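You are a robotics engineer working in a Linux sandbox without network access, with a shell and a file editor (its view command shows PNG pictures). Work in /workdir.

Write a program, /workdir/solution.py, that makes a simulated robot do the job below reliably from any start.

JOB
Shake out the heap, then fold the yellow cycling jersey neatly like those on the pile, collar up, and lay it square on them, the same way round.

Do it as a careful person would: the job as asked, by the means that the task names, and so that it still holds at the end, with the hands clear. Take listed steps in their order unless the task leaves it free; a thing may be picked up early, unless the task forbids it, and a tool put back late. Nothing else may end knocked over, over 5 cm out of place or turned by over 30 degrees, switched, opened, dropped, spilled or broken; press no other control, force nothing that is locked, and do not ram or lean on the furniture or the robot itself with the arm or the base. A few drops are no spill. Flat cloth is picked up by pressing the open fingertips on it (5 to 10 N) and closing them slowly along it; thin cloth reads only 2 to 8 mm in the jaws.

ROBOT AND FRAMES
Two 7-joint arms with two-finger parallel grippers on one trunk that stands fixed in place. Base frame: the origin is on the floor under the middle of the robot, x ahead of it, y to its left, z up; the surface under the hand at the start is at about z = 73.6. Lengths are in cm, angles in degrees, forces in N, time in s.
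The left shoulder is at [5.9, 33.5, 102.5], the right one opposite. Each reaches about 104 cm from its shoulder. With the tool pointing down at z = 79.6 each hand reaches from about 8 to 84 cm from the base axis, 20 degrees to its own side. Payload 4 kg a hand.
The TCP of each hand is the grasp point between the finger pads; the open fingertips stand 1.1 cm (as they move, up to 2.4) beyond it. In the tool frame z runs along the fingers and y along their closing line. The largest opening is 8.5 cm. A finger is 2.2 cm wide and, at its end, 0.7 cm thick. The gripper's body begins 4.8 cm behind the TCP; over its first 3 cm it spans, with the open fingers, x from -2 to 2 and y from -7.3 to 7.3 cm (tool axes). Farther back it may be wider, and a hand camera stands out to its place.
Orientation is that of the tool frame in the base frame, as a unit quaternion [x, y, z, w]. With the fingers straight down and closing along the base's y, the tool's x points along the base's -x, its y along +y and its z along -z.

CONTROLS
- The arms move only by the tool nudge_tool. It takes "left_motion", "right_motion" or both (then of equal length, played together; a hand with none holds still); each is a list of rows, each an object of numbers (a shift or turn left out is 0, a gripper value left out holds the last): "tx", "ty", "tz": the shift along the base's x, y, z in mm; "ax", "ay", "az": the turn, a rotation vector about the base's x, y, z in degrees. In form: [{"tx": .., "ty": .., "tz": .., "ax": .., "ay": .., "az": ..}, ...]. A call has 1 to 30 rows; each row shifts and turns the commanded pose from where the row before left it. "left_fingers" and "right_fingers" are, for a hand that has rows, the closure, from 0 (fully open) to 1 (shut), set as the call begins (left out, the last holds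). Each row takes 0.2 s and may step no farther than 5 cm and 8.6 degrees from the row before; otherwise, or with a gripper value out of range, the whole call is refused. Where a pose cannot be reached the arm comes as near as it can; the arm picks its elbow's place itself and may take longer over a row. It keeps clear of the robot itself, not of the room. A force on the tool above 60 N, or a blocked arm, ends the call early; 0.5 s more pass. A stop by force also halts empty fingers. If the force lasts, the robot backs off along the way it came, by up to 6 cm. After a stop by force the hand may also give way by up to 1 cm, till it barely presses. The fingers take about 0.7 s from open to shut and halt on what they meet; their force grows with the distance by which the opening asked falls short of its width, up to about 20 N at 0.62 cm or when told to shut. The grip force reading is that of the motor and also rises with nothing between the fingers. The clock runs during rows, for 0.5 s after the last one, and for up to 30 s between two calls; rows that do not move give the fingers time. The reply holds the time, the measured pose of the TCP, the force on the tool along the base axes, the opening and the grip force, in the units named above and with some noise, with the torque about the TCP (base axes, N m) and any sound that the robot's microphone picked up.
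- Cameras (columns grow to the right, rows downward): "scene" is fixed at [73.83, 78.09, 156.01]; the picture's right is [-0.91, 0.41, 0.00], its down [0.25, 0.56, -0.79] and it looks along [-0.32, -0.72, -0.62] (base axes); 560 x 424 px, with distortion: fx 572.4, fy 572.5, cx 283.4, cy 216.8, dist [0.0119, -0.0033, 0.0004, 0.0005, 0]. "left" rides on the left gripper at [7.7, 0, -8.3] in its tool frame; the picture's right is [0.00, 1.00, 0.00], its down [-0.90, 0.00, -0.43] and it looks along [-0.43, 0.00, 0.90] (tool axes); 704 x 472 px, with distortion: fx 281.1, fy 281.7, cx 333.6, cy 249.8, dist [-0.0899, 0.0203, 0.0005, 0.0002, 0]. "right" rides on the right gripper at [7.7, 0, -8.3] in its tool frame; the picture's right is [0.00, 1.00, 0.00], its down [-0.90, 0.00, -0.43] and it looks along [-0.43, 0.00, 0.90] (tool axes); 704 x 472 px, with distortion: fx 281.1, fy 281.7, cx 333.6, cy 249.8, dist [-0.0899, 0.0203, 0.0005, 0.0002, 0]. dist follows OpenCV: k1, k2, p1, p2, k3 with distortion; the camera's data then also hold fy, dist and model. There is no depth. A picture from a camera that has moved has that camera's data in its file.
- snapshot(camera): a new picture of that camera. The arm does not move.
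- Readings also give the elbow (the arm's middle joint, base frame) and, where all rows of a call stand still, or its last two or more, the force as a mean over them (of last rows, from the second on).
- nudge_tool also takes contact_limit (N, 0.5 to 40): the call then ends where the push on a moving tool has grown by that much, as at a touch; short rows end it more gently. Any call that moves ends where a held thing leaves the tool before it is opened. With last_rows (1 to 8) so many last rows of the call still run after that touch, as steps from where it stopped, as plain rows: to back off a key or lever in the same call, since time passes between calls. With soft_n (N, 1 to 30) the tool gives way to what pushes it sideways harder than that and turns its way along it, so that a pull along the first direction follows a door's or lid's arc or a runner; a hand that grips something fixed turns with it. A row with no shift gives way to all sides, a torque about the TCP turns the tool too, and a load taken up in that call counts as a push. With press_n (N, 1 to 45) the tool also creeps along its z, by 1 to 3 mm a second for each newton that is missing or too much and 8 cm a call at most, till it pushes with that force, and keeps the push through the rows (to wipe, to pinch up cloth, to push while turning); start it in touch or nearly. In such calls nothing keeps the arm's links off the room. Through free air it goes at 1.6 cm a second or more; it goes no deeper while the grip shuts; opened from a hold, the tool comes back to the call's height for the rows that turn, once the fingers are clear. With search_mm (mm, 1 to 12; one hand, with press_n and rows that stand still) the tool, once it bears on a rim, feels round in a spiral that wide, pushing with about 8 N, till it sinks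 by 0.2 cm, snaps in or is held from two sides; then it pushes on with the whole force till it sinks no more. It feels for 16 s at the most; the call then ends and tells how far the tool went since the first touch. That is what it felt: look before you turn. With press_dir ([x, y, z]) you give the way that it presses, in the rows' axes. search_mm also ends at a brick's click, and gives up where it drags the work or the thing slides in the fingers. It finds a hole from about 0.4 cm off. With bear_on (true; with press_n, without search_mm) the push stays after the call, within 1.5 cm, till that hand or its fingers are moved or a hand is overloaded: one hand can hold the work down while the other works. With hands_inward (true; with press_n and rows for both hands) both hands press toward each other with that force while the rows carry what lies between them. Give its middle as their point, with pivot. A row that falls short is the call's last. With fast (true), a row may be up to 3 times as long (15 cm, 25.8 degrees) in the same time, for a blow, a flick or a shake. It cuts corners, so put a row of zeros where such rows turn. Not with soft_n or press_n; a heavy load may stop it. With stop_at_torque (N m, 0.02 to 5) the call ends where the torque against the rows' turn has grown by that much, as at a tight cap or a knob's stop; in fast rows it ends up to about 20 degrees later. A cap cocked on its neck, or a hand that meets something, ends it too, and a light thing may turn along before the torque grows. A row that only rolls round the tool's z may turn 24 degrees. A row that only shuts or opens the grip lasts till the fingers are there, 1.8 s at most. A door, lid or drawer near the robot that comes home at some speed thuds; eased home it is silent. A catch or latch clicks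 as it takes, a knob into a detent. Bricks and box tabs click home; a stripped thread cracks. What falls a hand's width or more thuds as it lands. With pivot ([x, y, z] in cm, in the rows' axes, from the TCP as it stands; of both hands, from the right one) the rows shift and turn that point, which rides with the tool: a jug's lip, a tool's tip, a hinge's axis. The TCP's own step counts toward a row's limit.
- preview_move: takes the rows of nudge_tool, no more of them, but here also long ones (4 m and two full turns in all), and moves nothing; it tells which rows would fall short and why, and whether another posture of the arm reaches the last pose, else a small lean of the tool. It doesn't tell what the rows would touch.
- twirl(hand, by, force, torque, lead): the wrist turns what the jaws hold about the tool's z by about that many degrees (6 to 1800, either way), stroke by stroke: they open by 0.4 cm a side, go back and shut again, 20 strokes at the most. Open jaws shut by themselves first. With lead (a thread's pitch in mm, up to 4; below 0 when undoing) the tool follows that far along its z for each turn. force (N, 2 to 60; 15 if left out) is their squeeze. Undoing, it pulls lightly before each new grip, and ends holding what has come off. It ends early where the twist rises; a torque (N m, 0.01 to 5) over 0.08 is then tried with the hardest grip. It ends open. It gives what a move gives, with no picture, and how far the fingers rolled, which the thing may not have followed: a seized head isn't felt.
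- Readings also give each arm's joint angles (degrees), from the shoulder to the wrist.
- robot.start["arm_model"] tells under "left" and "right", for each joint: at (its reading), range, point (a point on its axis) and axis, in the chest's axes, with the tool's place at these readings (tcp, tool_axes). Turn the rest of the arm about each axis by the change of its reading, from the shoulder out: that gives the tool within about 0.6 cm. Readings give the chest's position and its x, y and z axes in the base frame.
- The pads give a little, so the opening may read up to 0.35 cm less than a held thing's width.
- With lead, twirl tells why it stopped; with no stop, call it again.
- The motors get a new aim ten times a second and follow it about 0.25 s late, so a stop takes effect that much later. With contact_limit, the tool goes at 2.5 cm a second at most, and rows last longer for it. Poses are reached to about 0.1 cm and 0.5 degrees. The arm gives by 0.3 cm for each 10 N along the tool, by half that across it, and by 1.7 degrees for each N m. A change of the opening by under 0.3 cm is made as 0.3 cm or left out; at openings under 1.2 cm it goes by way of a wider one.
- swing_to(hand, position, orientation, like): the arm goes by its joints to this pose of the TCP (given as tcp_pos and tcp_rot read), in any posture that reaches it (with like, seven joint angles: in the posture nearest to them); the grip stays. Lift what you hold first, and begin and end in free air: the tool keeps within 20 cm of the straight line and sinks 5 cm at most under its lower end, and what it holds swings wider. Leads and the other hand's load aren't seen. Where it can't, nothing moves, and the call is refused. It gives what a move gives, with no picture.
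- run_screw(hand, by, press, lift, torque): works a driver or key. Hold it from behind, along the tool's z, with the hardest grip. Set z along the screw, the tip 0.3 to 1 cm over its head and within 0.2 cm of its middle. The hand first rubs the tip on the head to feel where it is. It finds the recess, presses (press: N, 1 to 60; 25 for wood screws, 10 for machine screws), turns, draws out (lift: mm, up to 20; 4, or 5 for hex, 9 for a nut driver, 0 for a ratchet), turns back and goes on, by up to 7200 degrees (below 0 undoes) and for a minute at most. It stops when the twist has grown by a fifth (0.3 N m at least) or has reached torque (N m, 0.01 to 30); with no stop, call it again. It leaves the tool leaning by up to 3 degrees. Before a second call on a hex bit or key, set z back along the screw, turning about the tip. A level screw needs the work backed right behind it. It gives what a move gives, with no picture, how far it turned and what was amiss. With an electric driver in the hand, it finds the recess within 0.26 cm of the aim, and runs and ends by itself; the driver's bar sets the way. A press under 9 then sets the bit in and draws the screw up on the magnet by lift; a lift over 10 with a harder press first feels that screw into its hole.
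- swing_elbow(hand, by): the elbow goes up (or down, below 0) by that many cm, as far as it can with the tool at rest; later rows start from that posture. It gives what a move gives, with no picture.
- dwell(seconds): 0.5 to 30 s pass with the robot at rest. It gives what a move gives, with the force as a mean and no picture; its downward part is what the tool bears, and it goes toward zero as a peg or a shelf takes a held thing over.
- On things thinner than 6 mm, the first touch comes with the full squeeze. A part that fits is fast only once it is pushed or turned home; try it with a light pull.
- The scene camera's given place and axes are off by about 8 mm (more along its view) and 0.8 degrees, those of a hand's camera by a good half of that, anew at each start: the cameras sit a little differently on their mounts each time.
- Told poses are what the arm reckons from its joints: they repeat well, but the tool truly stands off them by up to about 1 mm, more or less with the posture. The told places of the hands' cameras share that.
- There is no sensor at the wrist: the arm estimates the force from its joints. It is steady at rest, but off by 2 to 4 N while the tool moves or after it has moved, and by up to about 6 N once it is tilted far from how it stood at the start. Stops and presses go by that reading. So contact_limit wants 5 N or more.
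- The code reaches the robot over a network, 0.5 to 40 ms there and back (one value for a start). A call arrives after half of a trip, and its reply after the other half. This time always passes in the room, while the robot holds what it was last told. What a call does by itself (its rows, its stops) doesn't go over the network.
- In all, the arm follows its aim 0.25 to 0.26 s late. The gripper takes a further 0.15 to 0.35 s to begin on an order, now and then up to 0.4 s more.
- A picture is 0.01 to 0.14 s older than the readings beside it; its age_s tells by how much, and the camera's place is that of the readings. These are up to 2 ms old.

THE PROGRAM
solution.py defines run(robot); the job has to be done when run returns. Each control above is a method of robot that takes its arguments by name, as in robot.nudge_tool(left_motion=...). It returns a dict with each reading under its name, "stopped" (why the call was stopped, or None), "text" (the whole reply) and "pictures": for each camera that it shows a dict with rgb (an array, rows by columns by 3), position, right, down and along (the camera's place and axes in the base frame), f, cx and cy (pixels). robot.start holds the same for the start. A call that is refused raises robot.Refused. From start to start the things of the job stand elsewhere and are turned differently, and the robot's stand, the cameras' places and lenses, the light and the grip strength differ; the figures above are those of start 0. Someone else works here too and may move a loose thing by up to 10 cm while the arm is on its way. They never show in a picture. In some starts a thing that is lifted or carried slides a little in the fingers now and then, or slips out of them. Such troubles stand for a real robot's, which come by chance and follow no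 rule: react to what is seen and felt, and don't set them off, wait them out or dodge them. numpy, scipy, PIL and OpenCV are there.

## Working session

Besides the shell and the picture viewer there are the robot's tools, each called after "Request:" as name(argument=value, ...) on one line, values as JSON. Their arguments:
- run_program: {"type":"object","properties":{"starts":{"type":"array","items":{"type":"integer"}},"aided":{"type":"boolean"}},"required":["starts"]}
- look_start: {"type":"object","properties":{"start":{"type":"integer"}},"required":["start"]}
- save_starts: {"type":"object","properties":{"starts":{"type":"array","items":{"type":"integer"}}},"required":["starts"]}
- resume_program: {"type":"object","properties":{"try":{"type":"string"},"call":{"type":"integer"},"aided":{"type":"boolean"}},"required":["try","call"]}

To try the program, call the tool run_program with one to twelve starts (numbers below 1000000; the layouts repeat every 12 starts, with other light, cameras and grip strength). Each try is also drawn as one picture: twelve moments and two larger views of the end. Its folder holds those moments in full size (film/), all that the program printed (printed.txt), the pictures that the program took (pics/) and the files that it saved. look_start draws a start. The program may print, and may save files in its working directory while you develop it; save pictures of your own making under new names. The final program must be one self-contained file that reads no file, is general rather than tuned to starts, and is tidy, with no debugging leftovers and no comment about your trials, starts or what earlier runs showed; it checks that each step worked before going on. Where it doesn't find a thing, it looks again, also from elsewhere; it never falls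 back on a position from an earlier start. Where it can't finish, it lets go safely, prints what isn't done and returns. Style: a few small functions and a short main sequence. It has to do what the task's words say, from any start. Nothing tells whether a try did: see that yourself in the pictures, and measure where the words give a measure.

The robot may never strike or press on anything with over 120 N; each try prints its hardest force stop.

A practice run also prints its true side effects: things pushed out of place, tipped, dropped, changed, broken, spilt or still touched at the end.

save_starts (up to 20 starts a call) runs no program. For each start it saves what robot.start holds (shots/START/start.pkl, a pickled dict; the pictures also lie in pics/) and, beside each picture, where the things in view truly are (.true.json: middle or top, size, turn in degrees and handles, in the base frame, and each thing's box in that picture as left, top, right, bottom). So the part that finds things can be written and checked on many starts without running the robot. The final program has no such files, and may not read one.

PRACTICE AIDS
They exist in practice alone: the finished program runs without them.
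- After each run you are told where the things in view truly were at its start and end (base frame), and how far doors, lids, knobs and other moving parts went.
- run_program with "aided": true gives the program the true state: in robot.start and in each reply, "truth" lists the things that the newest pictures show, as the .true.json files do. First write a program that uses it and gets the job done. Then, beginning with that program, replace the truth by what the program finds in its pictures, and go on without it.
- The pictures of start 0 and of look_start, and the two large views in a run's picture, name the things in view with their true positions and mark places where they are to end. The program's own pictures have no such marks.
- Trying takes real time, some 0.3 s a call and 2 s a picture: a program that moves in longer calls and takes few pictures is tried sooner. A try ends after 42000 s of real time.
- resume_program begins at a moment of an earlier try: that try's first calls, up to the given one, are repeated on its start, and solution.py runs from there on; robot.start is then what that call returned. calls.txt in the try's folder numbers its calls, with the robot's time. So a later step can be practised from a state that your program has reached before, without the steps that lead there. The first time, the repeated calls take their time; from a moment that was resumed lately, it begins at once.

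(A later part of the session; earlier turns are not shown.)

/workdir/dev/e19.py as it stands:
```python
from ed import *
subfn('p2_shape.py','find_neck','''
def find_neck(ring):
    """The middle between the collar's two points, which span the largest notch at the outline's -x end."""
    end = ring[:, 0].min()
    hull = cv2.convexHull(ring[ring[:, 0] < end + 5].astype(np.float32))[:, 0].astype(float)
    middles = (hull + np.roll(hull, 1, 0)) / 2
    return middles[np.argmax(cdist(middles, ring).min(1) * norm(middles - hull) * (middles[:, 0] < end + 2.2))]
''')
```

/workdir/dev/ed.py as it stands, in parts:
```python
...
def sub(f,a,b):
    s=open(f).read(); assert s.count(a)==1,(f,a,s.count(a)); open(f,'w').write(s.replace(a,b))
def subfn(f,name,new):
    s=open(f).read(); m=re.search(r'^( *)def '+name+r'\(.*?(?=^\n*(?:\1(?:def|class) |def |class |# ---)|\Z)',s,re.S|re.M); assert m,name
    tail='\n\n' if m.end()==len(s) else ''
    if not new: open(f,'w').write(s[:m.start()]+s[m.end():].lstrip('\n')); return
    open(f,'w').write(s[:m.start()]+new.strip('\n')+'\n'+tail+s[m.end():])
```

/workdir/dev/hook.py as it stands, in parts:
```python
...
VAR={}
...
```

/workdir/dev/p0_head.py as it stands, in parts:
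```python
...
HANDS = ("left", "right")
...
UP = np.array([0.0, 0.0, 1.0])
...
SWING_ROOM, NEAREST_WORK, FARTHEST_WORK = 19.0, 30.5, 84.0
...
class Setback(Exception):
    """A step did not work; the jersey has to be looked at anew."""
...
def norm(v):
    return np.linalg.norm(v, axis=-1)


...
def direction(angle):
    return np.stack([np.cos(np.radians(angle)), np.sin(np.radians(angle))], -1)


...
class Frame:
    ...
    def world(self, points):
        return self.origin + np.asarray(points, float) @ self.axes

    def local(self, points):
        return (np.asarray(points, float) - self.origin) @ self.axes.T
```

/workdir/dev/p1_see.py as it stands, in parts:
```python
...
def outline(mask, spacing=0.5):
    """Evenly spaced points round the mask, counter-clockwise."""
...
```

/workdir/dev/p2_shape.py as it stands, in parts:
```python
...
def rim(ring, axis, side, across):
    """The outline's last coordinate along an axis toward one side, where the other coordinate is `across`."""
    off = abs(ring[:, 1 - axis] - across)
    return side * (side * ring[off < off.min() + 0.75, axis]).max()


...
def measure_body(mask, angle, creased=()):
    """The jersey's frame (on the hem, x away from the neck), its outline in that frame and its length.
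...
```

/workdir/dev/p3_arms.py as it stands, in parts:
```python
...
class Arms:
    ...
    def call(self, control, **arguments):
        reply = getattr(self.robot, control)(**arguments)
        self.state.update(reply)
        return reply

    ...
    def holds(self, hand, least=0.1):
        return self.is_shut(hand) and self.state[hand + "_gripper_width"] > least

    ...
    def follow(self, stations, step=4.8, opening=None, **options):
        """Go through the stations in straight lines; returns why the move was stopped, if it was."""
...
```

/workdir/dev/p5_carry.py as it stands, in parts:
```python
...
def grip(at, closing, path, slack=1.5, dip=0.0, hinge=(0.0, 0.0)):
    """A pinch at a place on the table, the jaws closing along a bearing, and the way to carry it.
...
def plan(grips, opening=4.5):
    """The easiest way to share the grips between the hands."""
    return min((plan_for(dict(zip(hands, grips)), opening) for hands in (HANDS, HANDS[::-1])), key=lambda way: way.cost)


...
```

```bash
cd /workdir/dev; cat p6_spread.py p7_fold.py p8_main.py
```

```text
# ---------------------------------------------------------------- shaking out and spreading

NEXT_SHAKE = {"one end": "both ends", "both ends": "sleeves", "sleeves": "one edge", "one edge": "low corners",
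              "hem": "low corners"}


def work_place(scene):
    """Where the jersey is to lie for folding, beside the pile: the collar's middle, x toward the hem."""
    pile = scene.edge.local(MAP[box_mask(scene.pile, scene.size)])[:, 1]
    ahead = scene.edge.local([scene.edge.origin[0] + 20, 0])[1]
    across = scene.side * max((scene.side * pile).max() + 1.2 * scene.size[1] + 4, scene.side * ahead)
    places = (Frame(scene.edge.world([along, across]), scene.edge.angle) for along in range(3, 60))
    shoulders = [shoulder[:2] for shoulder in SHOULDER.values()]
    return next(place for place in places if cdist(place.world([[2, 10], [2, -10]]), shoulders).min() > NEAREST_WORK)


def hanging_stops(scene, start, end, length, extra, early):
    """(Place, share of the turn, height) to lift cloth of that length, shake it and trail it along end's x.

    `early` is the share of the way to the place of shaking that is made before the cloth hangs free.
    """
    run = length + extra
    top = scene.edge.world(np.maximum(scene.edge.local(end.world([-run, 0])), [8, -np.inf]))
    rise = ((early / 5, 0.4 * length), (early, length), (1, length + 8))
    lay = ((run, length + 3), (run - 14, length - 4), ((run - 14) / 2, (length - 3) / 2), (2, 3.2), (0.8, 2), (0, 1.2))
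    return ([(start + share * (top - start), share, height) for share, height in rise]
            + [(end.world([-left, 0]), 1, height) for left, height in lay])


def hang_and_lay(scene, way, sight, taut=False, **options):
    """Pinch, lift, shake, trail the jersey onto the table and let go; returns where the pinched places end."""
    if not pinch(scene, way, sight, **options):
        return None
    arms, stations = scene.arms, way.stations
    carry(arms, stations[1:4])
    if taut:
        outer = HANDS[int(scene.side < 0)]
        gain = pull_taut(arms, outer)
        stations = [{**station, **shifted({outer: station[outer]}, gain)} for station in stations]
    shake(arms, way.hands)
    carry(arms, stations[4:])
    let_go(arms, way.hands)
    scene.jersey_at = np.mean([hold.path[-4][0][:2] for hold in way.holds.values()], 0)
    return [stations[-1][hand][0][:2] for hand in way.hands]


def draw_out(scene, sight, at, inward, **options):
    """Shake the jersey by one place and trail it along the table toward the pile, which brings its far ends out."""
    place = work_place(scene)
    end = Frame(place.world([17, -17 * scene.side]), place.angle - 90 * scene.side)
    turn = wrap(end.angle - bearing(inward), 180)
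    path = [(np.r_[point, scene.height + height], share * turn, 0)
            for point, share, height in hanging_stops(scene, at[:2], end, 2.3 * scene.size[0], 15, 0.1)]
    return hang_and_lay(scene, plan([grip(at, bearing(inward) + 90, path, 0.2)]), sight, hover=17, **options)


def inside(tip):
    return tip.at + 2.5 * tip.inward


def draw_out_by(scene, sight, tip):
    return draw_out(scene, sight, np.r_[inside(tip), scene.height], tip.inward)


def two_hand_way(scene, points, closings, end, length, opening=4.5, period=180):
    """Carry two points to either side of the frame `end`, trailing along its x; period 360 puts the first on its left."""
    middle = Frame((points[0] + points[1]) / 2, 0)
    turn = wrap(end.angle + 90 - bearing(points[0] - points[1]), period)
    grips = []
    for point, closing in zip(points, closings):
        path = [(np.r_[Frame(at, share * turn).world(middle.local(point)), scene.height + height], share * turn, 0)
                for at, share, height in hanging_stops(scene, middle.origin, end, length, 8, 0.5)]
        grips.append(grip(np.r_[point, scene.height], closing, path, 0.2))
    return plan(grips, opening)


def open_out(scene, sight, tips):
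    """Shake the jersey by two tips and trail it toward the robot."""
    place, room = work_place(scene), max(norm(tips[0].at - tips[1].at) / 2 - scene.size[1], 0)
    end = Frame(place.world([3, scene.side * room]), place.angle + 180)
    points, closings = [inside(tip) for tip in tips], [bearing(tip.inward) + 90 for tip in tips]
    return hang_and_lay(scene, two_hand_way(scene, points, closings, end, 1.55 * scene.size[0]), sight, taut=True)


def lay_by_hem(scene, sight, hem):
    """Shake the jersey by its hem corners and trail it away from the robot, so the collar lies nearest."""
    place, length, ring = work_place(scene), 2.1 * scene.size[0] - 3, hem.local(outline(sight.mask))
    points = hem.world([[-2.2, rim(ring, 1, side, -2.2) - side * 2.6] for side in (1, -1)])
    end = Frame(place.world([length, 0]), place.angle)
    return hang_and_lay(scene, two_hand_way(scene, points, [hem.angle + 90] * 2, end, length, 3.0, 360), sight, least=0.18)


def lies_flat(scene, sight, hem):
    """Whether the whole body lies spread out, from the collar to both corners of the hem."""
    body, ring, length = measure_body(sight.mask, hem.angle)
    trunk = box_mask(Frame(body.world([-0.42 * length, 0]), body.angle), [0.84 * length, 1.45 * scene.size[1]], -2)
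    middle = box_mask(Frame(body.world([-0.48 * length, 0]), body.angle), [0.96 * length, scene.size[1]], -2)
    end, waist = (rim(ring, 1, 1, along) - rim(ring, 1, -1, along) for along in (-2, -0.4 * length))
    return (area((trunk | middle) & ~sight.mask) < 3 and abs(length - 2.1 * scene.size[0]) < 3
            and 1.55 * scene.size[1] < waist < end + 3.2
            and abs(ring[ring[:, 0] > -length / 2, 1]).max() < 0.95 * scene.size[1])


def lies_ready(scene, hem):
    """Whether the hem lies where it should for folding."""
    place = work_place(scene)
    return abs(wrap(hem.angle - place.angle)) < 20 and norm(hem.origin - place.world([2 * scene.size[0], 0])) < 8


def corner_tip(tips, frame, side):
    """The tip that lies farthest toward -x and that side of a frame."""
    return max(tips, key=lambda tip: frame.local(tip.at) @ [-0.5, side])


def next_pair(by, tips, held, middle):
    """The two tips to shake by, given where the last shake was let go and the middle of the cloth.

    The two ends are mostly a sleeve and a hem corner. Below them the other sleeve hangs lowest, nearer to that corner.
    Where a hem corner hung there instead, the tip that was held nearer to it is the other one.
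    """
    if by == "both ends":
        return max(combinations(tips, 2), key=lambda pair: norm(pair[0].at - pair[1].at))
    lines = (Frame(held[0], bearing(held[1] - held[0]) + turn) for turn in (90, -90))
    line = min(lines, key=lambda line: line.local(middle)[0])
    if by == "low corners":
        return [corner_tip(tips, line, side) for side in (1, -1)]
    lowest = corner_tip(tips, line, 0)
    kept = (max if by == "sleeves" else min)(held, key=lambda point: norm(point - lowest.at))
    return lowest, min(tips, key=lambda tip: norm(tip.at - kept) - 0.8 * norm(tip.at - lowest.at))


def shake_again(scene, sight, hem, flat, last, held):
    """Shake the jersey by what the last shake has brought out; returns by what, and where that now lies."""
    tips = [tip for tip in find_tips(sight.mask, 5) if scene.is_clear(inside(tip))]
    if tips and flat and sight.emblem is not None:
        return "one end", draw_out_by(scene, sight, corner_tip(tips, hem, scene.side))
    if flat or hem and last not in (None, "one end", "hem") and abs(wrap(hem.angle - scene.edge.angle)) < 115:
        return "hem", lay_by_hem(scene, sight, hem)
    if len(tips) > 1 and last in NEXT_SHAKE:
        pair = next_pair(NEXT_SHAKE[last], tips, held, MAP[sight.mask].mean(0))
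        if norm(pair[0].at - pair[1].at) > 0.8 * scene.size[0]:
            return NEXT_SHAKE[last], open_out(scene, sight, pair)
    if tips and area(sight.mask) > 1.6 * scene.size.prod():
        return "one end", draw_out_by(scene, sight, corner_tip(tips, scene.edge, -scene.side))
    return "one end", draw_out_by(scene, sight, find_limb(sight.mask, scene.is_clear(MAP)))


def spread(scene):
    """Shake the jersey out until it lies flat on its front beside the pile, the collar nearest."""
    last, held, missed = None, None, False
    for shakes_left in range(VAR.get("shakes", MOST_SHAKES), -1, -1):
        sight = scene.look()
        hem = find_hem(sight.mask, 1.6 * scene.size[1])
        flat = last == "hem" and hem and lies_flat(scene, sight, hem)
        if flat and sight.emblem is None and lies_ready(scene, hem):
            return sight
        if shakes_left:
            by, places = shake_again(scene, sight, hem, flat, last, held)
            last, held = (by, places) if places else (None if missed else last, held)
            missed = not places
    raise Setback("the jersey would not lie flat")


# ---------------------------------------------------------------- folding

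def fold_grip(scene, at, toward, reach, tilt, arc):
    """A grip on an edge that carries it along the bearing `toward`, over a crease that lies `reach` away."""
    path = []
    for share in np.linspace(0, 1, 7)[1:]:
        back, up = reach * direction(180 * share)
        place = np.r_[at + (reach - back) * direction(toward), scene.height + arc * up + 2.5 * np.sqrt(share)]
        path.append((place, 0, -tilt * share * direction(toward)))
    return grip(np.r_[at, scene.height], toward, path, hinge=direction(toward + 90))


def take_hold(scene, sight, choose, take=pinch, **options):
    """Pinch the jersey in the way that choose makes of a sight; after a miss, look anew and bite deeper."""
    for deeper in (0, 0.3, 0.7, 1.2):
        way = choose(sight, deeper)
        if take(scene, way, sight, **options):
            return way
        sight = scene.look()
    raise Setback("the jersey could not be pinched")


def side_way(scene, side, creased, sight, deeper):
    """Hem corner and sleeve of one side, each with one finger on the table, go over onto the back."""
    body, ring, length = measure_body(sight.mask, scene.edge.angle, creased)
    corner = rim(ring, 0, 1, side * 0.65 * scene.size[1]) - max(body.origin[0] - FARTHEST_WORK, 0)
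    grips = []
    for along, spare, arc in ((corner - 2.2, 2.3, 0.7), (-VAR["sleeve"][0] * length, 1.9, VAR["sleeve"][1])):
        out = min(abs(rim(ring, 1, side, along)) - 0.45, 1.05 * scene.size[1]) - deeper
        grips.append(fold_grip(scene, body.world([along, side * out]), body.angle - 90 * side,
                               max(out - spare - scene.size[1] / 2, 1), 50, arc))
    return plan(grips, 4.0)


def crease_error(scene, sight, creased):
    """How far the creased sides stray from the width of the pile."""
    _, ring, length = measure_body(sight.mask, scene.edge.angle, creased)
    return max(abs(side * rim(ring, 1, side, along) - scene.size[1] / 2)
               for side in creased for along in np.linspace(-3, 6 - length, 30))


def fold_sides(scene, sight):
    """Fold both sides, sleeves and all, onto the back."""
    creased = []
    for side in (1, -1):
        way = take_hold(scene, sight, partial(side_way, scene, side, creased))
        carry(scene.arms, way.stations[1:], step=3)
        peek(scene.arms)
        let_go(scene.arms, HANDS, 2.5)
        creased.append(side)
        sight = scene.look()
        if crease_error(scene, sight, creased) > VAR["crease"]:
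            raise Setback("a side is not folded straight")
    return sight


def half_way(scene, sight, deeper):
    """Both shoulders go over onto the hem."""
    opening, bite, inset, arc, slant, tilt = VAR["half"]
    body, ring, length = measure_body(sight.mask, scene.edge.angle, (1, -1))
    grips = []
    for side in (1, -1):
        across = rim(ring, 1, side, 6 - length) - side * inset
        along = rim(ring, 0, -1, across) + bite + deeper
        run = -length - 2 * along - 3.6
        if arc:
            stops = [(run / 2 * (1 - np.cos(np.pi * s)), arc * run / 2 * np.sin(np.pi * s) + 2.3 * s ** 0.5, s) for s in np.linspace(0, 1, 7)[1:]]
        else:
            run -= 0.34 * length
            stops = [(share * run, up * length + 2.3, s) for share, up, s in
                     ((0.1, 0.12, 0.3), (0, 0.44, 0.5), (0.25, 0.26, 0.6), (0.6, 0.17, 0.75), (0.88, 0.08, 0.9), (1, 0, 1))]
        path = [(np.r_[body.world([along + on, across]), scene.height + height], 2 * side * slant * share,
                 -tilt * share ** 2 * body.axes[0]) for on, height, share in stops]
        grips.append(grip(np.r_[body.world([along, across]), scene.height], body.angle - side * slant, path, hinge=body.axes[1]))
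    return plan(grips, opening)


def packet_errors(scene, sight):
    """How far the folded jersey is off the pile's size, how far anything sticks out, and how far off its emblem is."""
    packet, size = fit_rectangle(sight.mask, scene.edge.angle)
    emblem = np.inf if sight.emblem is None else norm(packet.local(sight.emblem) - scene.pile.local(scene.emblem[:2]))
    return np.array([abs(size - scene.size - 0.7).max(), (abs(packet.local(outline(sight.mask))) - size / 2).max(), emblem])


def fold_in_half(scene, sight):
    """Fold the collar end over onto the hem, which brings collar and emblem to the top."""
    way = take_hold(scene, sight, partial(half_way, scene), thickness=0.9, least=0.19)
    carry(scene.arms, way.stations[1:5], step=3.5)
    peek(scene.arms)
    carry(scene.arms, way.stations[5:], step=3.5)
    peek(scene.arms)
    if VAR["stroke"]:
        stroke_over(scene.arms, VAR["stroke"] * scene.edge.axes[0])
    let_go(scene.arms, HANDS, 2.5)
    scene.jersey_at = scene.jersey_at + scene.size[0] / 2 * scene.edge.axes[0]
    sight = scene.look(1.2)
    if (packet_errors(scene, sight) > VAR["packet"]).any():
        raise Setback("the folded jersey is not neat")
    return sight


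# ---------------------------------------------------------------- onto the pile

def stack_way(scene, sight, deeper):
    """The folded jersey is lifted by both sides of its collar end, hangs, and is trailed onto the pile."""
    opening, outside, depth, dip = VAR["stack"]
    packet, size = fit_rectangle(sight.mask, scene.edge.angle)
    ring, along, reach = packet.local(outline(sight.mask)), size[0] / 2 - depth, size[0] - depth
    turn, top, grips = wrap(scene.pile.angle - packet.angle), scene.emblem[2] + 1.0, []
    for side in (1, -1):
        across = rim(ring, 1, side, along) - side * (opening / 2 - outside + deeper)
        held = across - 0.3 * side
        path = [(np.r_[packet.world([along - back * reach, held]), level + up * reach], 0, [lean, -side * dip] @ packet.axes)
                for back, up, level, lean in ((0.33, 0.42, scene.height, 0), (0.5, 0.85, scene.height, 25), (0.7, 1.3, top, 25))]
        path += [(np.r_[scene.pile.world([along + 0.3 - back * reach, held]), top + up * reach], turn,
                  [25 * min(up, 1), -side * max(38 - 70 * up, dip)] @ scene.pile.axes)
                 for back, up in VAR["lay"]]
        grips.append(grip(np.r_[packet.world([along, across]), scene.height], packet.angle - 90 * side, path,
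                          dip=dip, hinge=packet.axes[0]))
    return plan(grips, min(opening + 2 * deeper, FULL_OPENING))


def left_behind(scene, hand, at):
    """How much cloth the hand still sees on the table, beyond the place from which it has lifted a corner."""
    beyond = box_mask(Frame(at[:2] + 2 * scene.edge.axes[0], scene.edge.angle), [6, 16])
    return area(scene.view(scene.arms.picture(hand), 0.3).cloth & beyond)


def lift_packet(scene, way, sight):
    """Pinch and raise the collar end; tells whether all its layers came along, and lays it back if not."""
    if not pinch(scene, way, sight, thickness=1.0):
        return False
    peek(scene.arms)
    stopped = scene.arms.follow(way.stations[1:2], step=2.5)
    peek(scene.arms)
    if not stopped and all(scene.arms.holds(hand) and left_behind(scene, hand, way.holds[hand].at) < 2.5 for hand in HANDS):
        return True
    scene.arms.follow([shifted(way.stations[0], 1.2 * UP)], step=2.5)
    let_go(scene.arms, HANDS, 3)
    return False


def pile_errors(scene):
    """How far anything stands out beyond the pile, and how far the top emblem is from that of the pile."""
    view, pile = scene.view_pile(1.5)
    emblem = find_print(view.ink, pile)
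    if emblem is None:
        return np.full(2, np.inf)
    return np.array([(abs(scene.pile.local(outline(pile))) - scene.size / 2).max(), norm(emblem - scene.emblem[:2])])


def stack(scene, sight):
    """Lay the folded jersey square on the pile."""
    if not scene.measure_pile():
        raise Setback("the top of the pile is not to be seen")
    way = take_hold(scene, sight, partial(stack_way, scene), lift_packet)
    carry(scene.arms, way.stations[2:5], step=3.5)
    scene.jersey_at = scene.pile.origin
    carry(scene.arms, way.stations[5:7], step=2.5)
    peek(scene.arms, ["scene"])
    carry(scene.arms, way.stations[7:], step=2.5)
    peek(scene.arms)
    let_go(scene.arms, HANDS, 3)
    if (pile_errors(scene) > VAR["pile"]).any() or VAR.pop("spoil", 0):
        raise Setback("the jersey does not lie square on the pile")


# ---------------------------------------------------------------- after a setback

def put_down(scene):
    """Lift whatever the hands still hold, lower it onto the work place, and let go."""
    arms = scene.arms
    start = arms.shifted([hand for hand in HANDS if arms.is_shut(hand)] or HANDS)
    held = [start[hand][0] for hand in start if arms.holds(hand)]
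    if held:
        scene.jersey_at = work_place(scene).world([17, 0])
        across, lowest = scene.jersey_at - np.mean(held, 0)[:2], min(position[2] for position, _ in start.values())
        arms.follow([shifted(start, np.r_[share * across, scene.height + height - lowest])
                     for share, height in ((0.2, 42), (1, 42), (1, 9))])
    let_go(arms, list(start), FULL_OPENING)


def take_off_pile(scene):
    """Pull the jersey off the pile if it was laid there or hides the pile's emblem."""
    laid = norm(scene.jersey_at - scene.pile.origin) < 1
    for share in (0, 0.6, 1):
        view, cloth = scene.view_pile(0)
        if not cloth.any() or not laid and find_emblem(view, scene.emblem[:2]) is not None:
            return
        spot = scene.pile.world(share * unit(scene.pile.local(MAP[cloth]).mean(0)) * (scene.size / 2 - 3))
        if draw_out(scene, None, np.r_[spot, scene.emblem[2]], scene.edge.axes[0], thickness=2):
            return


def clear_hands(arms):
    arms.follow([arms.shifted(HANDS)], opening=FULL_OPENING)
    arms.travel(parked())


# ---------------------------------------------------------------- the job

def fold_and_stack(scene):
    for attempt in range(VAR.get("attempts", MOST_ATTEMPTS)):
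        try:
            if attempt:
                take_off_pile(scene)
            sight = spread(scene)
            sight = fold_sides(scene, sight)
            sight = fold_in_half(scene, sight)
            return stack(scene, sight)
        except Setback as setback:
            print("Setback:", setback)
            put_down(scene)
    raise Unfinished("every attempt had a setback")


def run(robot):
    scene = Scene(Arms(robot))
    try:
        scene.survey()
        fold_and_stack(scene)
        print("The jersey is folded and lies on the pile.")
    except (Unfinished, Setback, robot.Refused) as reason:
        print("Not done: the jersey does not lie neatly folded on the pile;", reason)
    with suppress(Setback):
        clear_hands(scene.arms)
```

```bash
cd /workdir/dev; python3 e19.py; cat > e20.py <<'EOF'
from ed import *
subfn('p7_fold.py','fold_grip','''
def fold_grip(scene, at, toward, run, tilt, arc, slant=0.0):
    """A grip on an edge that folds it over, that far along the bearing `toward`; the jaws close `slant` off it."""
    path = []
    for share in np.linspace(0, 1, 7)[1:]:
        back, up = run / 2 * direction(180 * share)
        place = np.r_[at + (run / 2 - back) * direction(toward), scene.height + arc * up + 2.4 * np.sqrt(share)]
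        path.append((place, -2 * slant * share, -tilt * share ** VAR.get("power", 1 + bool(slant)) * direction(toward)))
    return grip(np.r_[at, scene.height], toward + slant, path, hinge=direction(toward + 90))
''')
subfn('p7_fold.py','side_way','''
def side_way(scene, side, creased, sight, deeper):
    """Hem corner and sleeve of one side, each with one finger on the table, go over onto the back."""
    body, ring, length = measure_body(sight.mask, scene.edge.angle, creased)

    def edge_grip(along, spare, arc):
        out = min(abs(rim(ring, 1, side, along)) - 0.45, 1.05 * scene.size[1]) - deeper
        return fold_grip(scene, body.world([along, side * out]), body.angle - 90 * side,
                         max(2 * (out - spare) - scene.size[1], 2), 50, arc)

    corner = rim(ring, 0, 1, side * 0.65 * scene.size[1]) - max(body.origin[0] - FARTHEST_WORK, 0)
    return plan([edge_grip(corner - 2.2, 1.8, 0.7), edge_grip(-0.73 * length, 1.9, 0.63)], 4.0)
''')
subfn('p7_fold.py','half_way','''
def half_way(scene, sight, deeper):
    """Both shoulders go over onto the hem."""
    spare, arc, tilt = VAR["half"]
    body, ring, length = measure_body(sight.mask, scene.edge.angle, (1, -1))
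    grips = []
    for side in (1, -1):
        across = rim(ring, 1, side, 6 - length) - side * 1.7
        along = rim(ring, 0, -1, across) + 2.0 + deeper
        grips.append(fold_grip(scene, body.world([along, across]), body.angle, -length - 2 * along - spare, tilt, arc, -25 * side))
    return plan(grips, 3.6)
''')
sub('p7_fold.py','''    ring, along, reach = packet.local(outline(sight.mask)), size[0] / 2 - depth, size[0] - depth
''','''    ring, along = packet.local(outline(sight.mask)), size[0] / 2 - depth
    if sight.emblem is not None:
        along = min(along, packet.local(sight.emblem)[0] + 11.5)
    reach = size[0] / 2 + along
''')
sub('p6_spread.py','< 115:','< 60:')
EOF
cat t7.py; cat t12.py; cat fake.py | head -60; cat t19.py
```

```text
from lib import *
import lib,re
from looks import pairs
run=sys.argv[1]
for d in sorted(glob.glob(f'../runs/{run}_start*'))[int(sys.argv[2])::2]:
    txt=open(d+'/log.txt').read(); lib.VAR=eval(re.search(r'VAR (.*)',txt)[1])
    ps=[p for p in pairs(d) if lp(p[0]).position[2]>110]; n=lambda p:int(os.path.basename(p[1])[4:7])
    side=-1
    for m in re.finditer(r'^> (side_way|put_down) \(after #(\d+)',txt,re.M):
        if m[1]=='put_down': side=-1; continue
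        k=int(m[2]); side=-side; cr=[] if side>0 else [1]
        i=[n(p) for p in ps].index(k); sc=scene_of(ps[i][1])
        if i+1>=len(ps): continue
        a,b=[sc.find_jersey([lp(f) for f in p],.7) for p in ps[i:i+2]]
        ta,tb=[[t for t in pickle.load(open(p[1],'rb'))['truth'] if 'neck' in t][0] for p in ps[i:i+2]]
        body,ring,L=measure_body(a.mask,sc.edge.angle,cr); way=side_way(sc,side,cr,a,0); r2=body.local(outline(b.mask))
        e=[side*rim(r2,1,side,x)-sc.size[1]/2 for x in (-2.5,-12,-24,-34,6-L)]
        mv=[side*(body.local(q(tb)[:2])-body.local(q(ta)[:2]))[1] for q in (lambda t:t['own_corners'][side>0],lambda t:t['neck'])]
        print(d[-2:],side,lib.VAR['sleeve'],'err',np.round(e,1),'shift',np.round(mv,1),*[f"| {h[0]} {body.local(x.at[:2]).round(1)} z0={(way.stations[0][h][1].apply(UP)[:2]*57).round().astype(int)} z1={(way.stations[-1][h][1].apply(UP)[:2]*57).round().astype(int)} yaw={wrap(bearing(way.stations[0][h][1].apply([1,0,0]))-body.angle):.0f}" for h,x in way.holds.items()])
# dry run from the folds on, with run 014's pictures
import sys; sys.argv=['x','31']
src=open('fake.py').read().split("d=f'../runs/010")[0].replace("lib.left_behind=lambda *a:np.zeros(2); ","")
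exec(src)
fs=sorted(glob.glob('../runs/014_start31/snap*')); g=lambda *n:[f for k in n for f in fs if f'snap{k:03d}' in f]
r=R(g(109,110,128,129,148,149,169,170,37,183,184,193,193,193,193))
sc=scene_of(g(110)[0]); sc.arms=Arms(r)
si=sc.look(); si=fold_sides(sc,si); si=fold_in_half(sc,si); stack(sc,si); peek=lambda a:0; print('ok')
"""dry run of the program against stored pictures with a kinematic stand-in"""
from lib import *
import lib
from looks import pairs
exec(open('v.py').read()); S=int(sys.argv[1]); which=lambda r:S
lib.VAR=variant(None); lib.peek=lambda *a:None; lib.has_moved=lambda *a:False; lib.left_behind=lambda *a:np.zeros(2); lib.VAR.update(trials=0,crease=9)
def report(way):
    print('  cost',round(way.cost),{h:x.at[:2].round(1).tolist() for h,x in way.holds.items()},'gap',[round(gap(s)) for s in way.stations] if len(way.hands)>1 else '')
    for st in (way.stations[0],way.stations[-1]):
        print('     ',*[f"{h[0]} {p.round().astype(int).tolist()} z={(r.apply(UP)[:2]*57).round().astype(int).tolist()} yaw={round(bearing(r.apply([1,0,0])))} d={norm(posture(h,p,r)[2][0]):.0f} |" for h,(p,r) in st.items()])
def w(n):
    f=getattr(lib,n)
    def g(*a,**k):
        if n!='plan': print(n)
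        r=f(*a,**k)
        if n=='plan': report(r)
        elif 'error' in n or n=='lies_flat': print('  =',np.round(r*1.,1))
        return r
    setattr(lib,n,g)
for n in 'plan draw_out open_out lay_by_hem side_way half_way stack_way put_down take_off_pile crease_error packet_errors pile_errors lies_flat'.split(): w(n)
class R:
    class Refused(Exception): pass
    def __init__(s,files): s.start=pickle.load(open(f'../shots/{S}/start.pkl','rb')); s.st={k:v for k,v in s.start.items() if k!='pictures'}; s.f=list(files); s.st['stopped']=None
    def snapshot(s,camera):
        if not s.f: sys.exit()
        d=pickle.load(open(s.f.pop(0),'rb')); return dict(pictures={camera:list(d['pictures'].values())[0]})
    def dwell(s,seconds): return dict(s.st)
    def swing_to(s,hand,position,orientation,like): s.st[hand+'_tcp_pos'],s.st[hand+'_tcp_rot']=position,orientation; return dict(s.st)
    def nudge_tool(s,**k):
        for h in HANDS:
            for r in k.get(h+'_motion',[]):
                v=np.array(list(r.values())); assert k.get('fast') or norm(v[:3])<=50 and norm(v[3:])<=8.6
                s.st[h+'_tcp_pos']=s.st[h+'_tcp_pos']+v[:3]/10; s.st[h+'_tcp_rot']=(Rotation.from_rotvec(v[3:],degrees=True)*Rotation.from_quat(s.st[h+'_tcp_rot'])).as_quat()
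            if k.get('contact_limit')==6 and h+'_motion' in k: s.st[h+'_tcp_pos'][2]=scene_of(fs[14]).height+fingertip(8.5)
            if h+'_fingers' in k: s.st[h+'_gripper_width']=max(.3,8.5*(1-k[h+'_fingers']))
            s.st[h+'_ft_force']=[0,0,k.get('press_n',0)]
        return dict(s.st)
d=f'../runs/010_start{S}'; fs=sorted(glob.glob(d+'/snap*'))
def lk(d): return [p for p in pairs(d) if lp(p[0]).position[2]>107]
L=lk(d)[1:]
if S==12: L=L[:5]+[lk('../runs/011_start12')[i] for i in (3,6)]+[lk('../runs/013_start12')[1]]*2+[('../runs/013_start12/snap227_right_.pkl',)]
lib.run(R(fs[:10]+[fs[9]]+[f for p in L for f in p]))
"""t19.py RUN... : half fold packets with stroke heights"""
from lib import *
import re
from stages import before
from looks import pairs
ims=[]
for run in sys.argv[1:]:
  for d in sorted(glob.glob(f'../runs/{run}_start*')):
    t=open(d+'/log.txt').read()
    for (n,sc,si,f),m in zip(before(d,['packet_errors']),re.finditer('> packet_errors',t)):
        seg=t[:m.start()]; i=seg.rfind(' peek')
        P=re.findall(r'(left|right): (\[.*?\]) w=([-\d.]+) F=(\[.*?\])',seg[i-400:i])[-2:]+re.findall(r'(left|right): (\[.*?\]) w=([-\d.]+) F=(\[.*?\])',seg[i:])[2:4]
        T=[x for x in pickle.load(open(f,'rb')).get('truth') or [] if 'neck' in x]
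        fr,size=fit_rectangle(si.mask,sc.edge.angle)
        print(d[8:],re.search(r"'half': (\(.*?\))",t)[1] if "'half'" in t else '',[(round(eval(p)[0]),round(eval(p)[2]-sc.height-2.4,1).item()) for h,p,w,F in P],size.round(1),*([round(T[0]['top_z']-sc.height,1),'neck',fr.local(T[0]['neck'][:2]).round(1),'slv',fr.local(np.array(T[0]['own_corners'])[2:,:2])[:,1].round(1)] if T else []))
        x,y=fr.origin
        v=min(si.views,key=lambda v:np.nan_to_num(v.rgb[si.mask&v.seen].mean())+1000*(~v.seen[si.mask]).mean())
        ims.append(label(cv2.resize(crop(show(v,si.mask&False),(x-16,x+16),(y-16,y+16)),(250,250),interpolation=cv2.INTER_CUBIC),d[8:]))
save(tile(ims,5))
```

```bash
cd /workdir/dev; (python3 t7.py 018 0 & python3 t7.py 018 1; wait) 2>&1 | sort | cut -c1-220
```

```text
12 -1 (0.75, 0.55) err [2.4 1.9 1.3 1.1 1.3] shift [2.4 0.5] | l [ -2.3 -18. ] z0=[24  1] z1=[ 21 -41] yaw=0 | r [-35.8 -21.4] z0=[0 0] z1=[  6 -12] yaw=0
12 1 (0.75, 0.55) err [1.4 1.3 0.9 0.3 0.1] shift [1.5 1. ] | l [-2.1 16.7] z0=[10  0] z1=[22 33] yaw=0 | r [-35.8  19.3] z0=[38 14] z1=[30 39] yaw=20
13 -1 (0.72, 0.7) err [1.3 1.2 0.9 0.7 0.7] shift [2.2 0.7] | l [ -1.8 -17.3] z0=[28  3] z1=[ 30 -39] yaw=0 | r [-34.3 -21.5] z0=[0 0] z1=[ 11 -28] yaw=0
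13 1 (0.72, 0.7) err [2.1 2.  1.2 1.  0.9] shift [2.2 0.5] | l [-2.3 16.4] z0=[15  1] z1=[21 37] yaw=0 | r [-34.5  19.3] z0=[15  1] z1=[11 42] yaw=0
14 -1 (0.75, 0.55) err [2.2 1.5 0.9 0.9 0.6] shift [2.1 0.5] | r [-10.2 -18.2] z0=[19 -1] z1=[ 37 -21] yaw=-0 | l [-35.9 -22.1] z0=[24 -1] z1=[ 20 -45] yaw=-0
14 1 (0.75, 0.55) err [2.6 2.3 1.9 1.4 1.1] shift [1.8 0.8] | l [-9.9 17.2] z0=[24 -2] z1=[37 21] yaw=0 | r [-36.2  19.2] z0=[28 -2] z1=[25 40] yaw=0
16 -1 (0.72, 0.7) err [1.4 1.7 1.8 1.6 1.6] shift [2.1 0.2] | l [ -3.2 -19. ] z0=[28  5] z1=[ 31 -36] yaw=0 | r [-34.8 -21.3] z0=[5 1] z1=[ 23 -17] yaw=0
16 1 (0.72, 0.7) err [2.1 1.9 1.6 0.8 0.4] shift [1.7 1. ] | l [-1.5 16.7] z0=[19  2] z1=[21 37] yaw=0 | r [-34.8  19.4] z0=[35 11] z1=[24 44] yaw=10
17 -1 (0.72, 0.7) err [6.4 6.4 6.  5.5 6.3] shift [2.2 0.5] | l [ -3.9 -18.8] z0=[19  2] z1=[ 21 -41] yaw=0 | r [-34.4 -21.1] z0=[5 1] z1=[18 -6] yaw=-0
17 1 (0.72, 0.7) err [ 2.3  1.8  0.2 -0.5 -1.6] shift [0. 0.] | l [-1.9 15.5] z0=[10  0] z1=[16 37] yaw=0 | r [-34.1  20. ] z0=[37 23] z1=[29 43] yaw=30
18 -1 (0.75, 0.55) err [1.5 1.5 1.1 0.9 1.1] shift [1.8 0.2] | l [ -3.5 -17.6] z0=[24 -1] z1=[ 20 -45] yaw=0 | r [-36.1 -21.1] z0=[5 0] z1=[ 6 -6] yaw=0
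18 1 (0.75, 0.55) err [2.1 1.7 1.3 0.6 0.4] shift [0.2 0.4] | l [-2.4 16.1] z0=[19 -2] z1=[31 36] yaw=0 | r [-36.2  18.8] z0=[37 17] z1=[30 39] yaw=30
19 -1 (0.75, 0.55) err [ 8.   8.7  9.  12.9  9.8] shift [1.1 0.6] | r [ -2.8 -16.7] z0=[19  3] z1=[ 31 -31] yaw=0 | l [-36.4 -21.8] z0=[0 0] z1=[  0 -38] yaw=0
19 1 (0.75, 0.55) err [3.3 2.5 2.1 1.4 1.3] shift [1.3 0.5] | l [-2.1 15.6] z0=[0 0] z1=[11 28] yaw=0 | r [-36.2  19.3] z0=[0 0] z1=[-5 42] yaw=0
20 -1 (0.72, 0.7) err [1.5 1.4 1.  0.9 0.7] shift [1.7 0.8] | r [ -2.5 -17.1] z0=[15 -1] z1=[ 37 -16] yaw=-0 | l [-33.7 -19.8] z0=[5 0] z1=[  0 -42] yaw=-0
20 1 (0.72, 0.7) err [1.4 1.1 0.8 0.4 0.2] shift [1.4 0.1] | l [-1.3 16.6] z0=[24 -2] z1=[31 36] yaw=0 | r [-33.8  19.8] z0=[23  6] z1=[25 40] yaw=20
21 -1 (0.72, 0.7) err [1.9 1.9 2.2 2.4 3.1] shift [2.  0.3] | r [ -2.1 -16.7] z0=[15 -1] z1=[ 33 -16] yaw=-0 | l [-34.2 -19.6] z0=[5 0] z1=[  0 -42] yaw=-0
21 1 (0.72, 0.7) err [1.8 1.5 1.2 1.3 1.4] shift [1.4 1. ] | l [-2.1 15.5] z0=[24 -2] z1=[26 36] yaw=0 | r [-34.6  19.4] z0=[19  2] z1=[21 41] yaw=10
22 -1 (0.72, 0.7) err [1.7 1.6 1.3 1.3 1.4] shift [2.1 0.5] | l [ -3.  -17.9] z0=[28  0] z1=[ 25 -40] yaw=0 | r [-34.7 -21.5] z0=[0 0] z1=[ 11 -33] yaw=0
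22 1 (0.72, 0.7) err [1.7 1.6 1.2 1.1 1.3] shift [1.3 1.2] | l [-1.4 16.4] z0=[19  0] z1=[27 32] yaw=0 | r [-35.   20.7] z0=[5 0] z1=[ 5 42] yaw=0
23 -1 (0.75, 0.55) err [2.2 2.7 2.5 2.1 1.3] shift [ 1.4 -0. ] | r [ -2.6 -17.9] z0=[10  0] z1=[ 27 -27] yaw=0 | l [-36.3 -21.9] z0=[0 0] z1=[  0 -42] yaw=0
23 1 (0.75, 0.55) err [2.3 2.  1.6 1.2 1.3] shift [1.4 1.2] | l [-2.2 16. ] z0=[15 -1] z1=[27 32] yaw=0 | r [-36.3  20.4] z0=[0 0] z1=[ 0 42] yaw=0
```

```bash
cd /workdir/dev; python3 - <<'EOF'
s=open('e20.py').read()
a=s.index("subfn('p7_fold.py','side_way'"); b=s.index("subfn('p7_fold.py','half_way'")
s=s[:a]+'''subfn('p7_fold.py','side_way',\'\'\'
def side_way(scene, side, creased, sight, deeper):
    """Hem corner and sleeve of one side, each with one finger on the table, go over onto the back."""
    body, ring, length = measure_body(sight.mask, scene.edge.angle, creased)

    def edge_grip(along, spare):
        out = min(abs(rim(ring, 1, side, along)) - 0.45, 1.05 * scene.size[1]) - deeper
        run = max(2 * (out - spare) - scene.size[1], 2)
        return fold_grip(scene, body.world([along, side * out]), body.angle - 90 * side, run, 50, 0.67)

    corner = rim(ring, 0, 1, side * 0.65 * scene.size[1]) - max(body.origin[0] - FARTHEST_WORK, 0)
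    hem, sleeve = edge_grip(corner - 2.2, 1.8), edge_grip(-0.73 * length, 1.9)
    way = plan([hem, sleeve], 4.0)
    lean = next(slope(way.stations[0][hand][1]) for hand in HANDS if way.holds[hand] is sleeve)
    return plan([hem, edge_grip(-0.73 * length, 1.7 + 0.03 * max(lean - 10, 0))], 4.0)
\'\'\')
'''+s[b:]
s+='''
sub('p3_arms.py','def heading(hand',\'\'\'def slope(rotation):
    """How far the hand leans from pointing straight down."""
    return np.degrees(np.arcsin(norm(rotation.apply(UP)[:2])))


def heading(hand\'\'\')
subfn('p5_carry.py','check_hold','')
subfn('p5_carry.py','carry',\'\'\'
def carry(arms, stations, **options):
    """Take the cloth through the stations, raising the elbows if they hold each other up, and see that it is still held."""
    stopped = arms.follow(stations, **options)
    if not stopped and any(norm(arms.aim[hand][0] - position) > 2 for hand, (position, _) in stations[-1].items()):
        for hand in stations[-1]:
            with suppress(arms.robot.Refused):
                arms.call("swing_elbow", hand=hand, by=15)
        stopped = arms.follow(stations[-1:], step=3)
    if stopped or not all(arms.holds(hand) for hand in stations[-1]):
        raise Setback(stopped or "the cloth slipped out of the jaws")
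\'\'\')
'''
open('e20.py','w').write(s)
EOF
python3 e20.py; grep -n check_hold p*.py; cat t21.py; grep -n -A22 'side_way' ../runs/018_start19/log.txt | tail -45 | cut -c1-200
```

```text
from lib import *
import lib,re
from stages import before
st=pickle.load(open('../shots/19/start.pkl','rb')); M=st['arm_model']
def fk(h,q):
    m=M[h]; J=[dict(at=a,point=p,axis=x) for a,p,x in zip(m['at'],m['point'],m['axis'])]
    P=np.array([j['point'] for j in J]+[m['tcp']],float); A=np.array([j['axis'] for j in J],float); T=np.array(m['tool_axes'],float)
    for i,j in enumerate(J):
        R=Rotation.from_rotvec(unit(A[i])*(q[i]-j['at']),degrees=True); P[i+1:]=P[i]+R.apply(P[i+1:]-P[i]); A[i+1:]=R.apply(A[i+1:]) if i<6 else A[i+1:]; T=R.apply(T)
    return P+st['chest position'],T
def pts(h,q):
    P,T=fk(h,q); return np.vstack([np.linspace(P[a],P[b],20) for a,b in((1,3),(3,5),(5,7))])
def real(ql,qr):
    D=cdist(pts('left',ql),pts('right',qr)); return D.min().round(1),np.unravel_index(D.argmin(),D.shape)
if __name__=='__main__':
    print(real([59,59,2,61,-2,60,-65],[22,55,4,74,1,31,-13]),real([52,38,1,101,-20,23,-42],[41,59,20,65,12,47,-32]),real([52,36,1,102,-20,24,-42],[43,55,20,66,12,49,-32]))
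    print(fk('left',[52,38,1,101,-20,23,-42])[0][[3,5,7]].round(),fk('right',[41,59,20,65,12,47,-32])[0][[3,5,7]].round())
    lib.VAR=dict(sleeve=(.75,.55))
    n,sc,si,f=before('../runs/018_start19',['side_way'])[1]; w=side_way(sc,-1,[1],si,0)
    for s in w.stations: print(round(gap(s),1),*[(p.round().tolist(),(r.apply(UP)[:2]*57).round().tolist(),posture(h,p,r)[0][0].round().tolist()) for h,(p,r) in s.items()])
245-   cost 22 {'left': [68.4, 18.2], 'right': [34.1, 18.8]}
246-  #112 [1835s t=272.5] swing_to {'hand': 'left'}  
247-      left: [68.44, 26.2, 89.06] w=8.51 F=[1.8, 1.1, 1.0] q=[6, 51, 1, 56, -1, 73, -11]
248-  #113 [1837s t=275.9] swing_to {'hand': 'right'}  
249-      right: [34.1, 10.86, 89.12] w=8.51 F=[-2.4, 0.8, -0.1] q=[58, 36, 1, 84, -1, 59, -51]
250-  #114 snap left ([[70.9, 18.6, 75.1], [72.4, -11.0, 75.0], [40.6, -19.0, 75.0], [37.4, 16.9, 75.0]], [25.0, -1.6, 75.1], 0.89, 78.8)
251-  #115 snap right ([[70.9, 18.6, 75.1], [72.4, -11.0, 75.0], [40.6, -19.0, 75.0], [37.4, 16.9, 75.0]], [25.0, -1.6, 75.1], 0.89, 78.8)
252-  #116 [1851s t=278.5] nudge_tool {'left_motion': 7, 'right_motion': 7, 'left_fingers': 0.5294117647058824, 'right_fingers': 0.5294117647058824}  
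253-      left: [68.42, 18.14, 77.71] w=4.01 F=[2.2, 1.5, -1.3] q=[14, 60, 1, 58, -1, 62, -18] 
254-      right: [34.16, 18.83, 77.74] w=4.08 F=[-0.8, 0.0, 2.1] q=[62, 54, 2, 73, -1, 54, -56]
255-  #117 [1876s t=279.8] nudge_tool {'left_motion': 4, 'right_motion': 4, 'press_n': 8.0}  
256-      left: [68.54, 18.0, 77.41] w=4.08 F=[-1.0, 1.0, 6.9] q=[14, 60, 1, 58, -1, 61, -18] 
257-      right: [34.19, 18.87, 77.59] w=4.08 F=[-0.9, -0.9, 7.4] q=[62, 54, 2, 73, -1, 54, -56]
258-  #118 [1910s t=281.2] nudge_tool {'left_motion': 1, 'right_motion': 1, 'press_n': 8.0, 'left_fingers': 1.0, 'right_fingers': 1.0}  
259-      left: [68.67, 17.83, 77.64] w=0.32 F=[1.7, -0.2, 9.1] q=[14, 60, 1, 58, -1, 62, -18] 
260-      right: [34.25, 18.85, 77.76] w=0.32 F=[-1.4, -2.5, 9.2] q=[62, 54, 2, 73, -2, 53, -55]
261-  #119 [1964s t=283.9] nudge_tool {'left_motion': 10, 'right_motion': 10}  
262-      left: [68.21, 11.63, 78.6] w=0.32 F=[2.7, 2.4, 0.0] q=[40, 68, 19, 49, 15, 71, -42] 
263-      right: [35.51, 3.1, 78.51] w=0.32 F=[-2.4, -0.3, -0.2] q=[-14, 66, -54, 124, 0, -3, -7]
264-  #122 peek ([[70.3, 13.3, 78.3], [72.7, -9.7, 75.1], [40.8, -19.0, 75.0], [37.6, 6.7, 77.6]], [25.1, -1.1, 75.1], 0.76, 78.7)
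265-  #123 [1985s t=285.1] nudge_tool {'left_motion': 1, 'right_motion': 1, 'left_fingers': 0.7058823529411764, 'right_fingers': 0.7058823529411764}  
--
283:> side_way (after #130)
284-> plan (after #130)
285-   cost 37 {'right': [71.6, -11.3], 'left': [39.0, -21.0]}
286-  #131 [2034s t=302.9] swing_to {'hand': 'right'}  
287-      right: [71.74, -23.26, 89.27] w=8.51 F=[-0.7, 0.6, 0.0] q=[8, 42, 0, 77, 0, 41, 0]
288-  #132 [2037s t=306.6] swing_to {'hand': 'left'}  
289-      left: [38.94, -8.98, 89.04] w=8.51 F=[4.1, 1.4, -0.8] q=[52, 38, 1, 81, -1, 61, -59]
290-  #133 snap right ([[71.2, 12.5, 76.7], [72.7, -9.7, 75.1], [40.8, -19.0, 75.0], [38.0, 6.7, 78.0]], [25.1, -1.1, 75.1], 0.76, 78.1)
291-  #134 snap left ([[71.2, 12.5, 76.7], [72.7, -9.7, 75.1], [40.8, -19.0, 75.0], [38.0, 6.7, 78.0]], [25.1, -1.1, 75.1], 0.76, 78.1)
292-  #135 [2051s t=309.3] nudge_tool {'left_motion': 7, 'right_motion': 7, 'left_fingers': 0.5294117647058824, 'right_fingers': 0.5294117647058824}  
293-      left: [39.01, -20.92, 77.75] w=4.08 F=[3.3, 1.8, 1.5] q=[59, 58, 2, 62, -2, 60, -65] 
294-      right: [71.72, -11.27, 77.86] w=3.95 F=[-1.2, 0.4, -0.2] q=[22, 55, 4, 74, 2, 32, -14]
295-  #136 [2071s t=310.6] nudge_tool {'right_motion': 4, 'left_motion': 4, 'press_n': 8.0}  
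296-      left: [39.02, -20.97, 77.48] w=4.12 F=[2.2, 2.4, 6.4] q=[59, 59, 2, 61, -2, 60, -65] 
297-      right: [71.83, -11.07, 77.5] w=4.05 F=[-2.9, 0.9, 7.1] q=[22, 55, 4, 74, 1, 31, -13]
298-  #137 [2103s t=312.1] nudge_tool {'right_motion': 1, 'left_motion': 1, 'press_n': 8.0, 'right_fingers': 1.0, 'left_fingers': 1.0}  
299-      left: [39.04, -20.99, 77.65] w=0.44 F=[1.5, 3.3, 8.3] q=[59, 59, 2, 61, -2, 60, -65] 
300-      right: [71.97, -10.97, 77.69] w=0.25 F=[-2.3, 2.5, 8.8] q=[22, 55, 4, 74, 1, 31, -13]
301-  #138 [2143s t=314.1] nudge_tool {'left_motion': 12, 'right_motion': 12}  
302-      left: [37.81, -13.81, 82.94] w=0.44 F=[2.5, 0.9, -0.6] q=[52, 38, 1, 101, -20, 23, -42] 
303-      right: [70.98, -7.83, 80.89] w=0.25 F=[-0.8, -0.2, -0.1] q=[41, 59, 20, 65, 12, 47, -32]
304-  #139 [2179s t=316.1] dwell {'seconds': 1.5} 
305-  #142 peek ([[71.8, 11.5, 76.9], [71.9, -9.9, 77.8], [40.3, -15.0, 79.9], [38.4, 6.1, 78.0]], [25.5, -1.6, 75.1], 0.68, 82.8)
```

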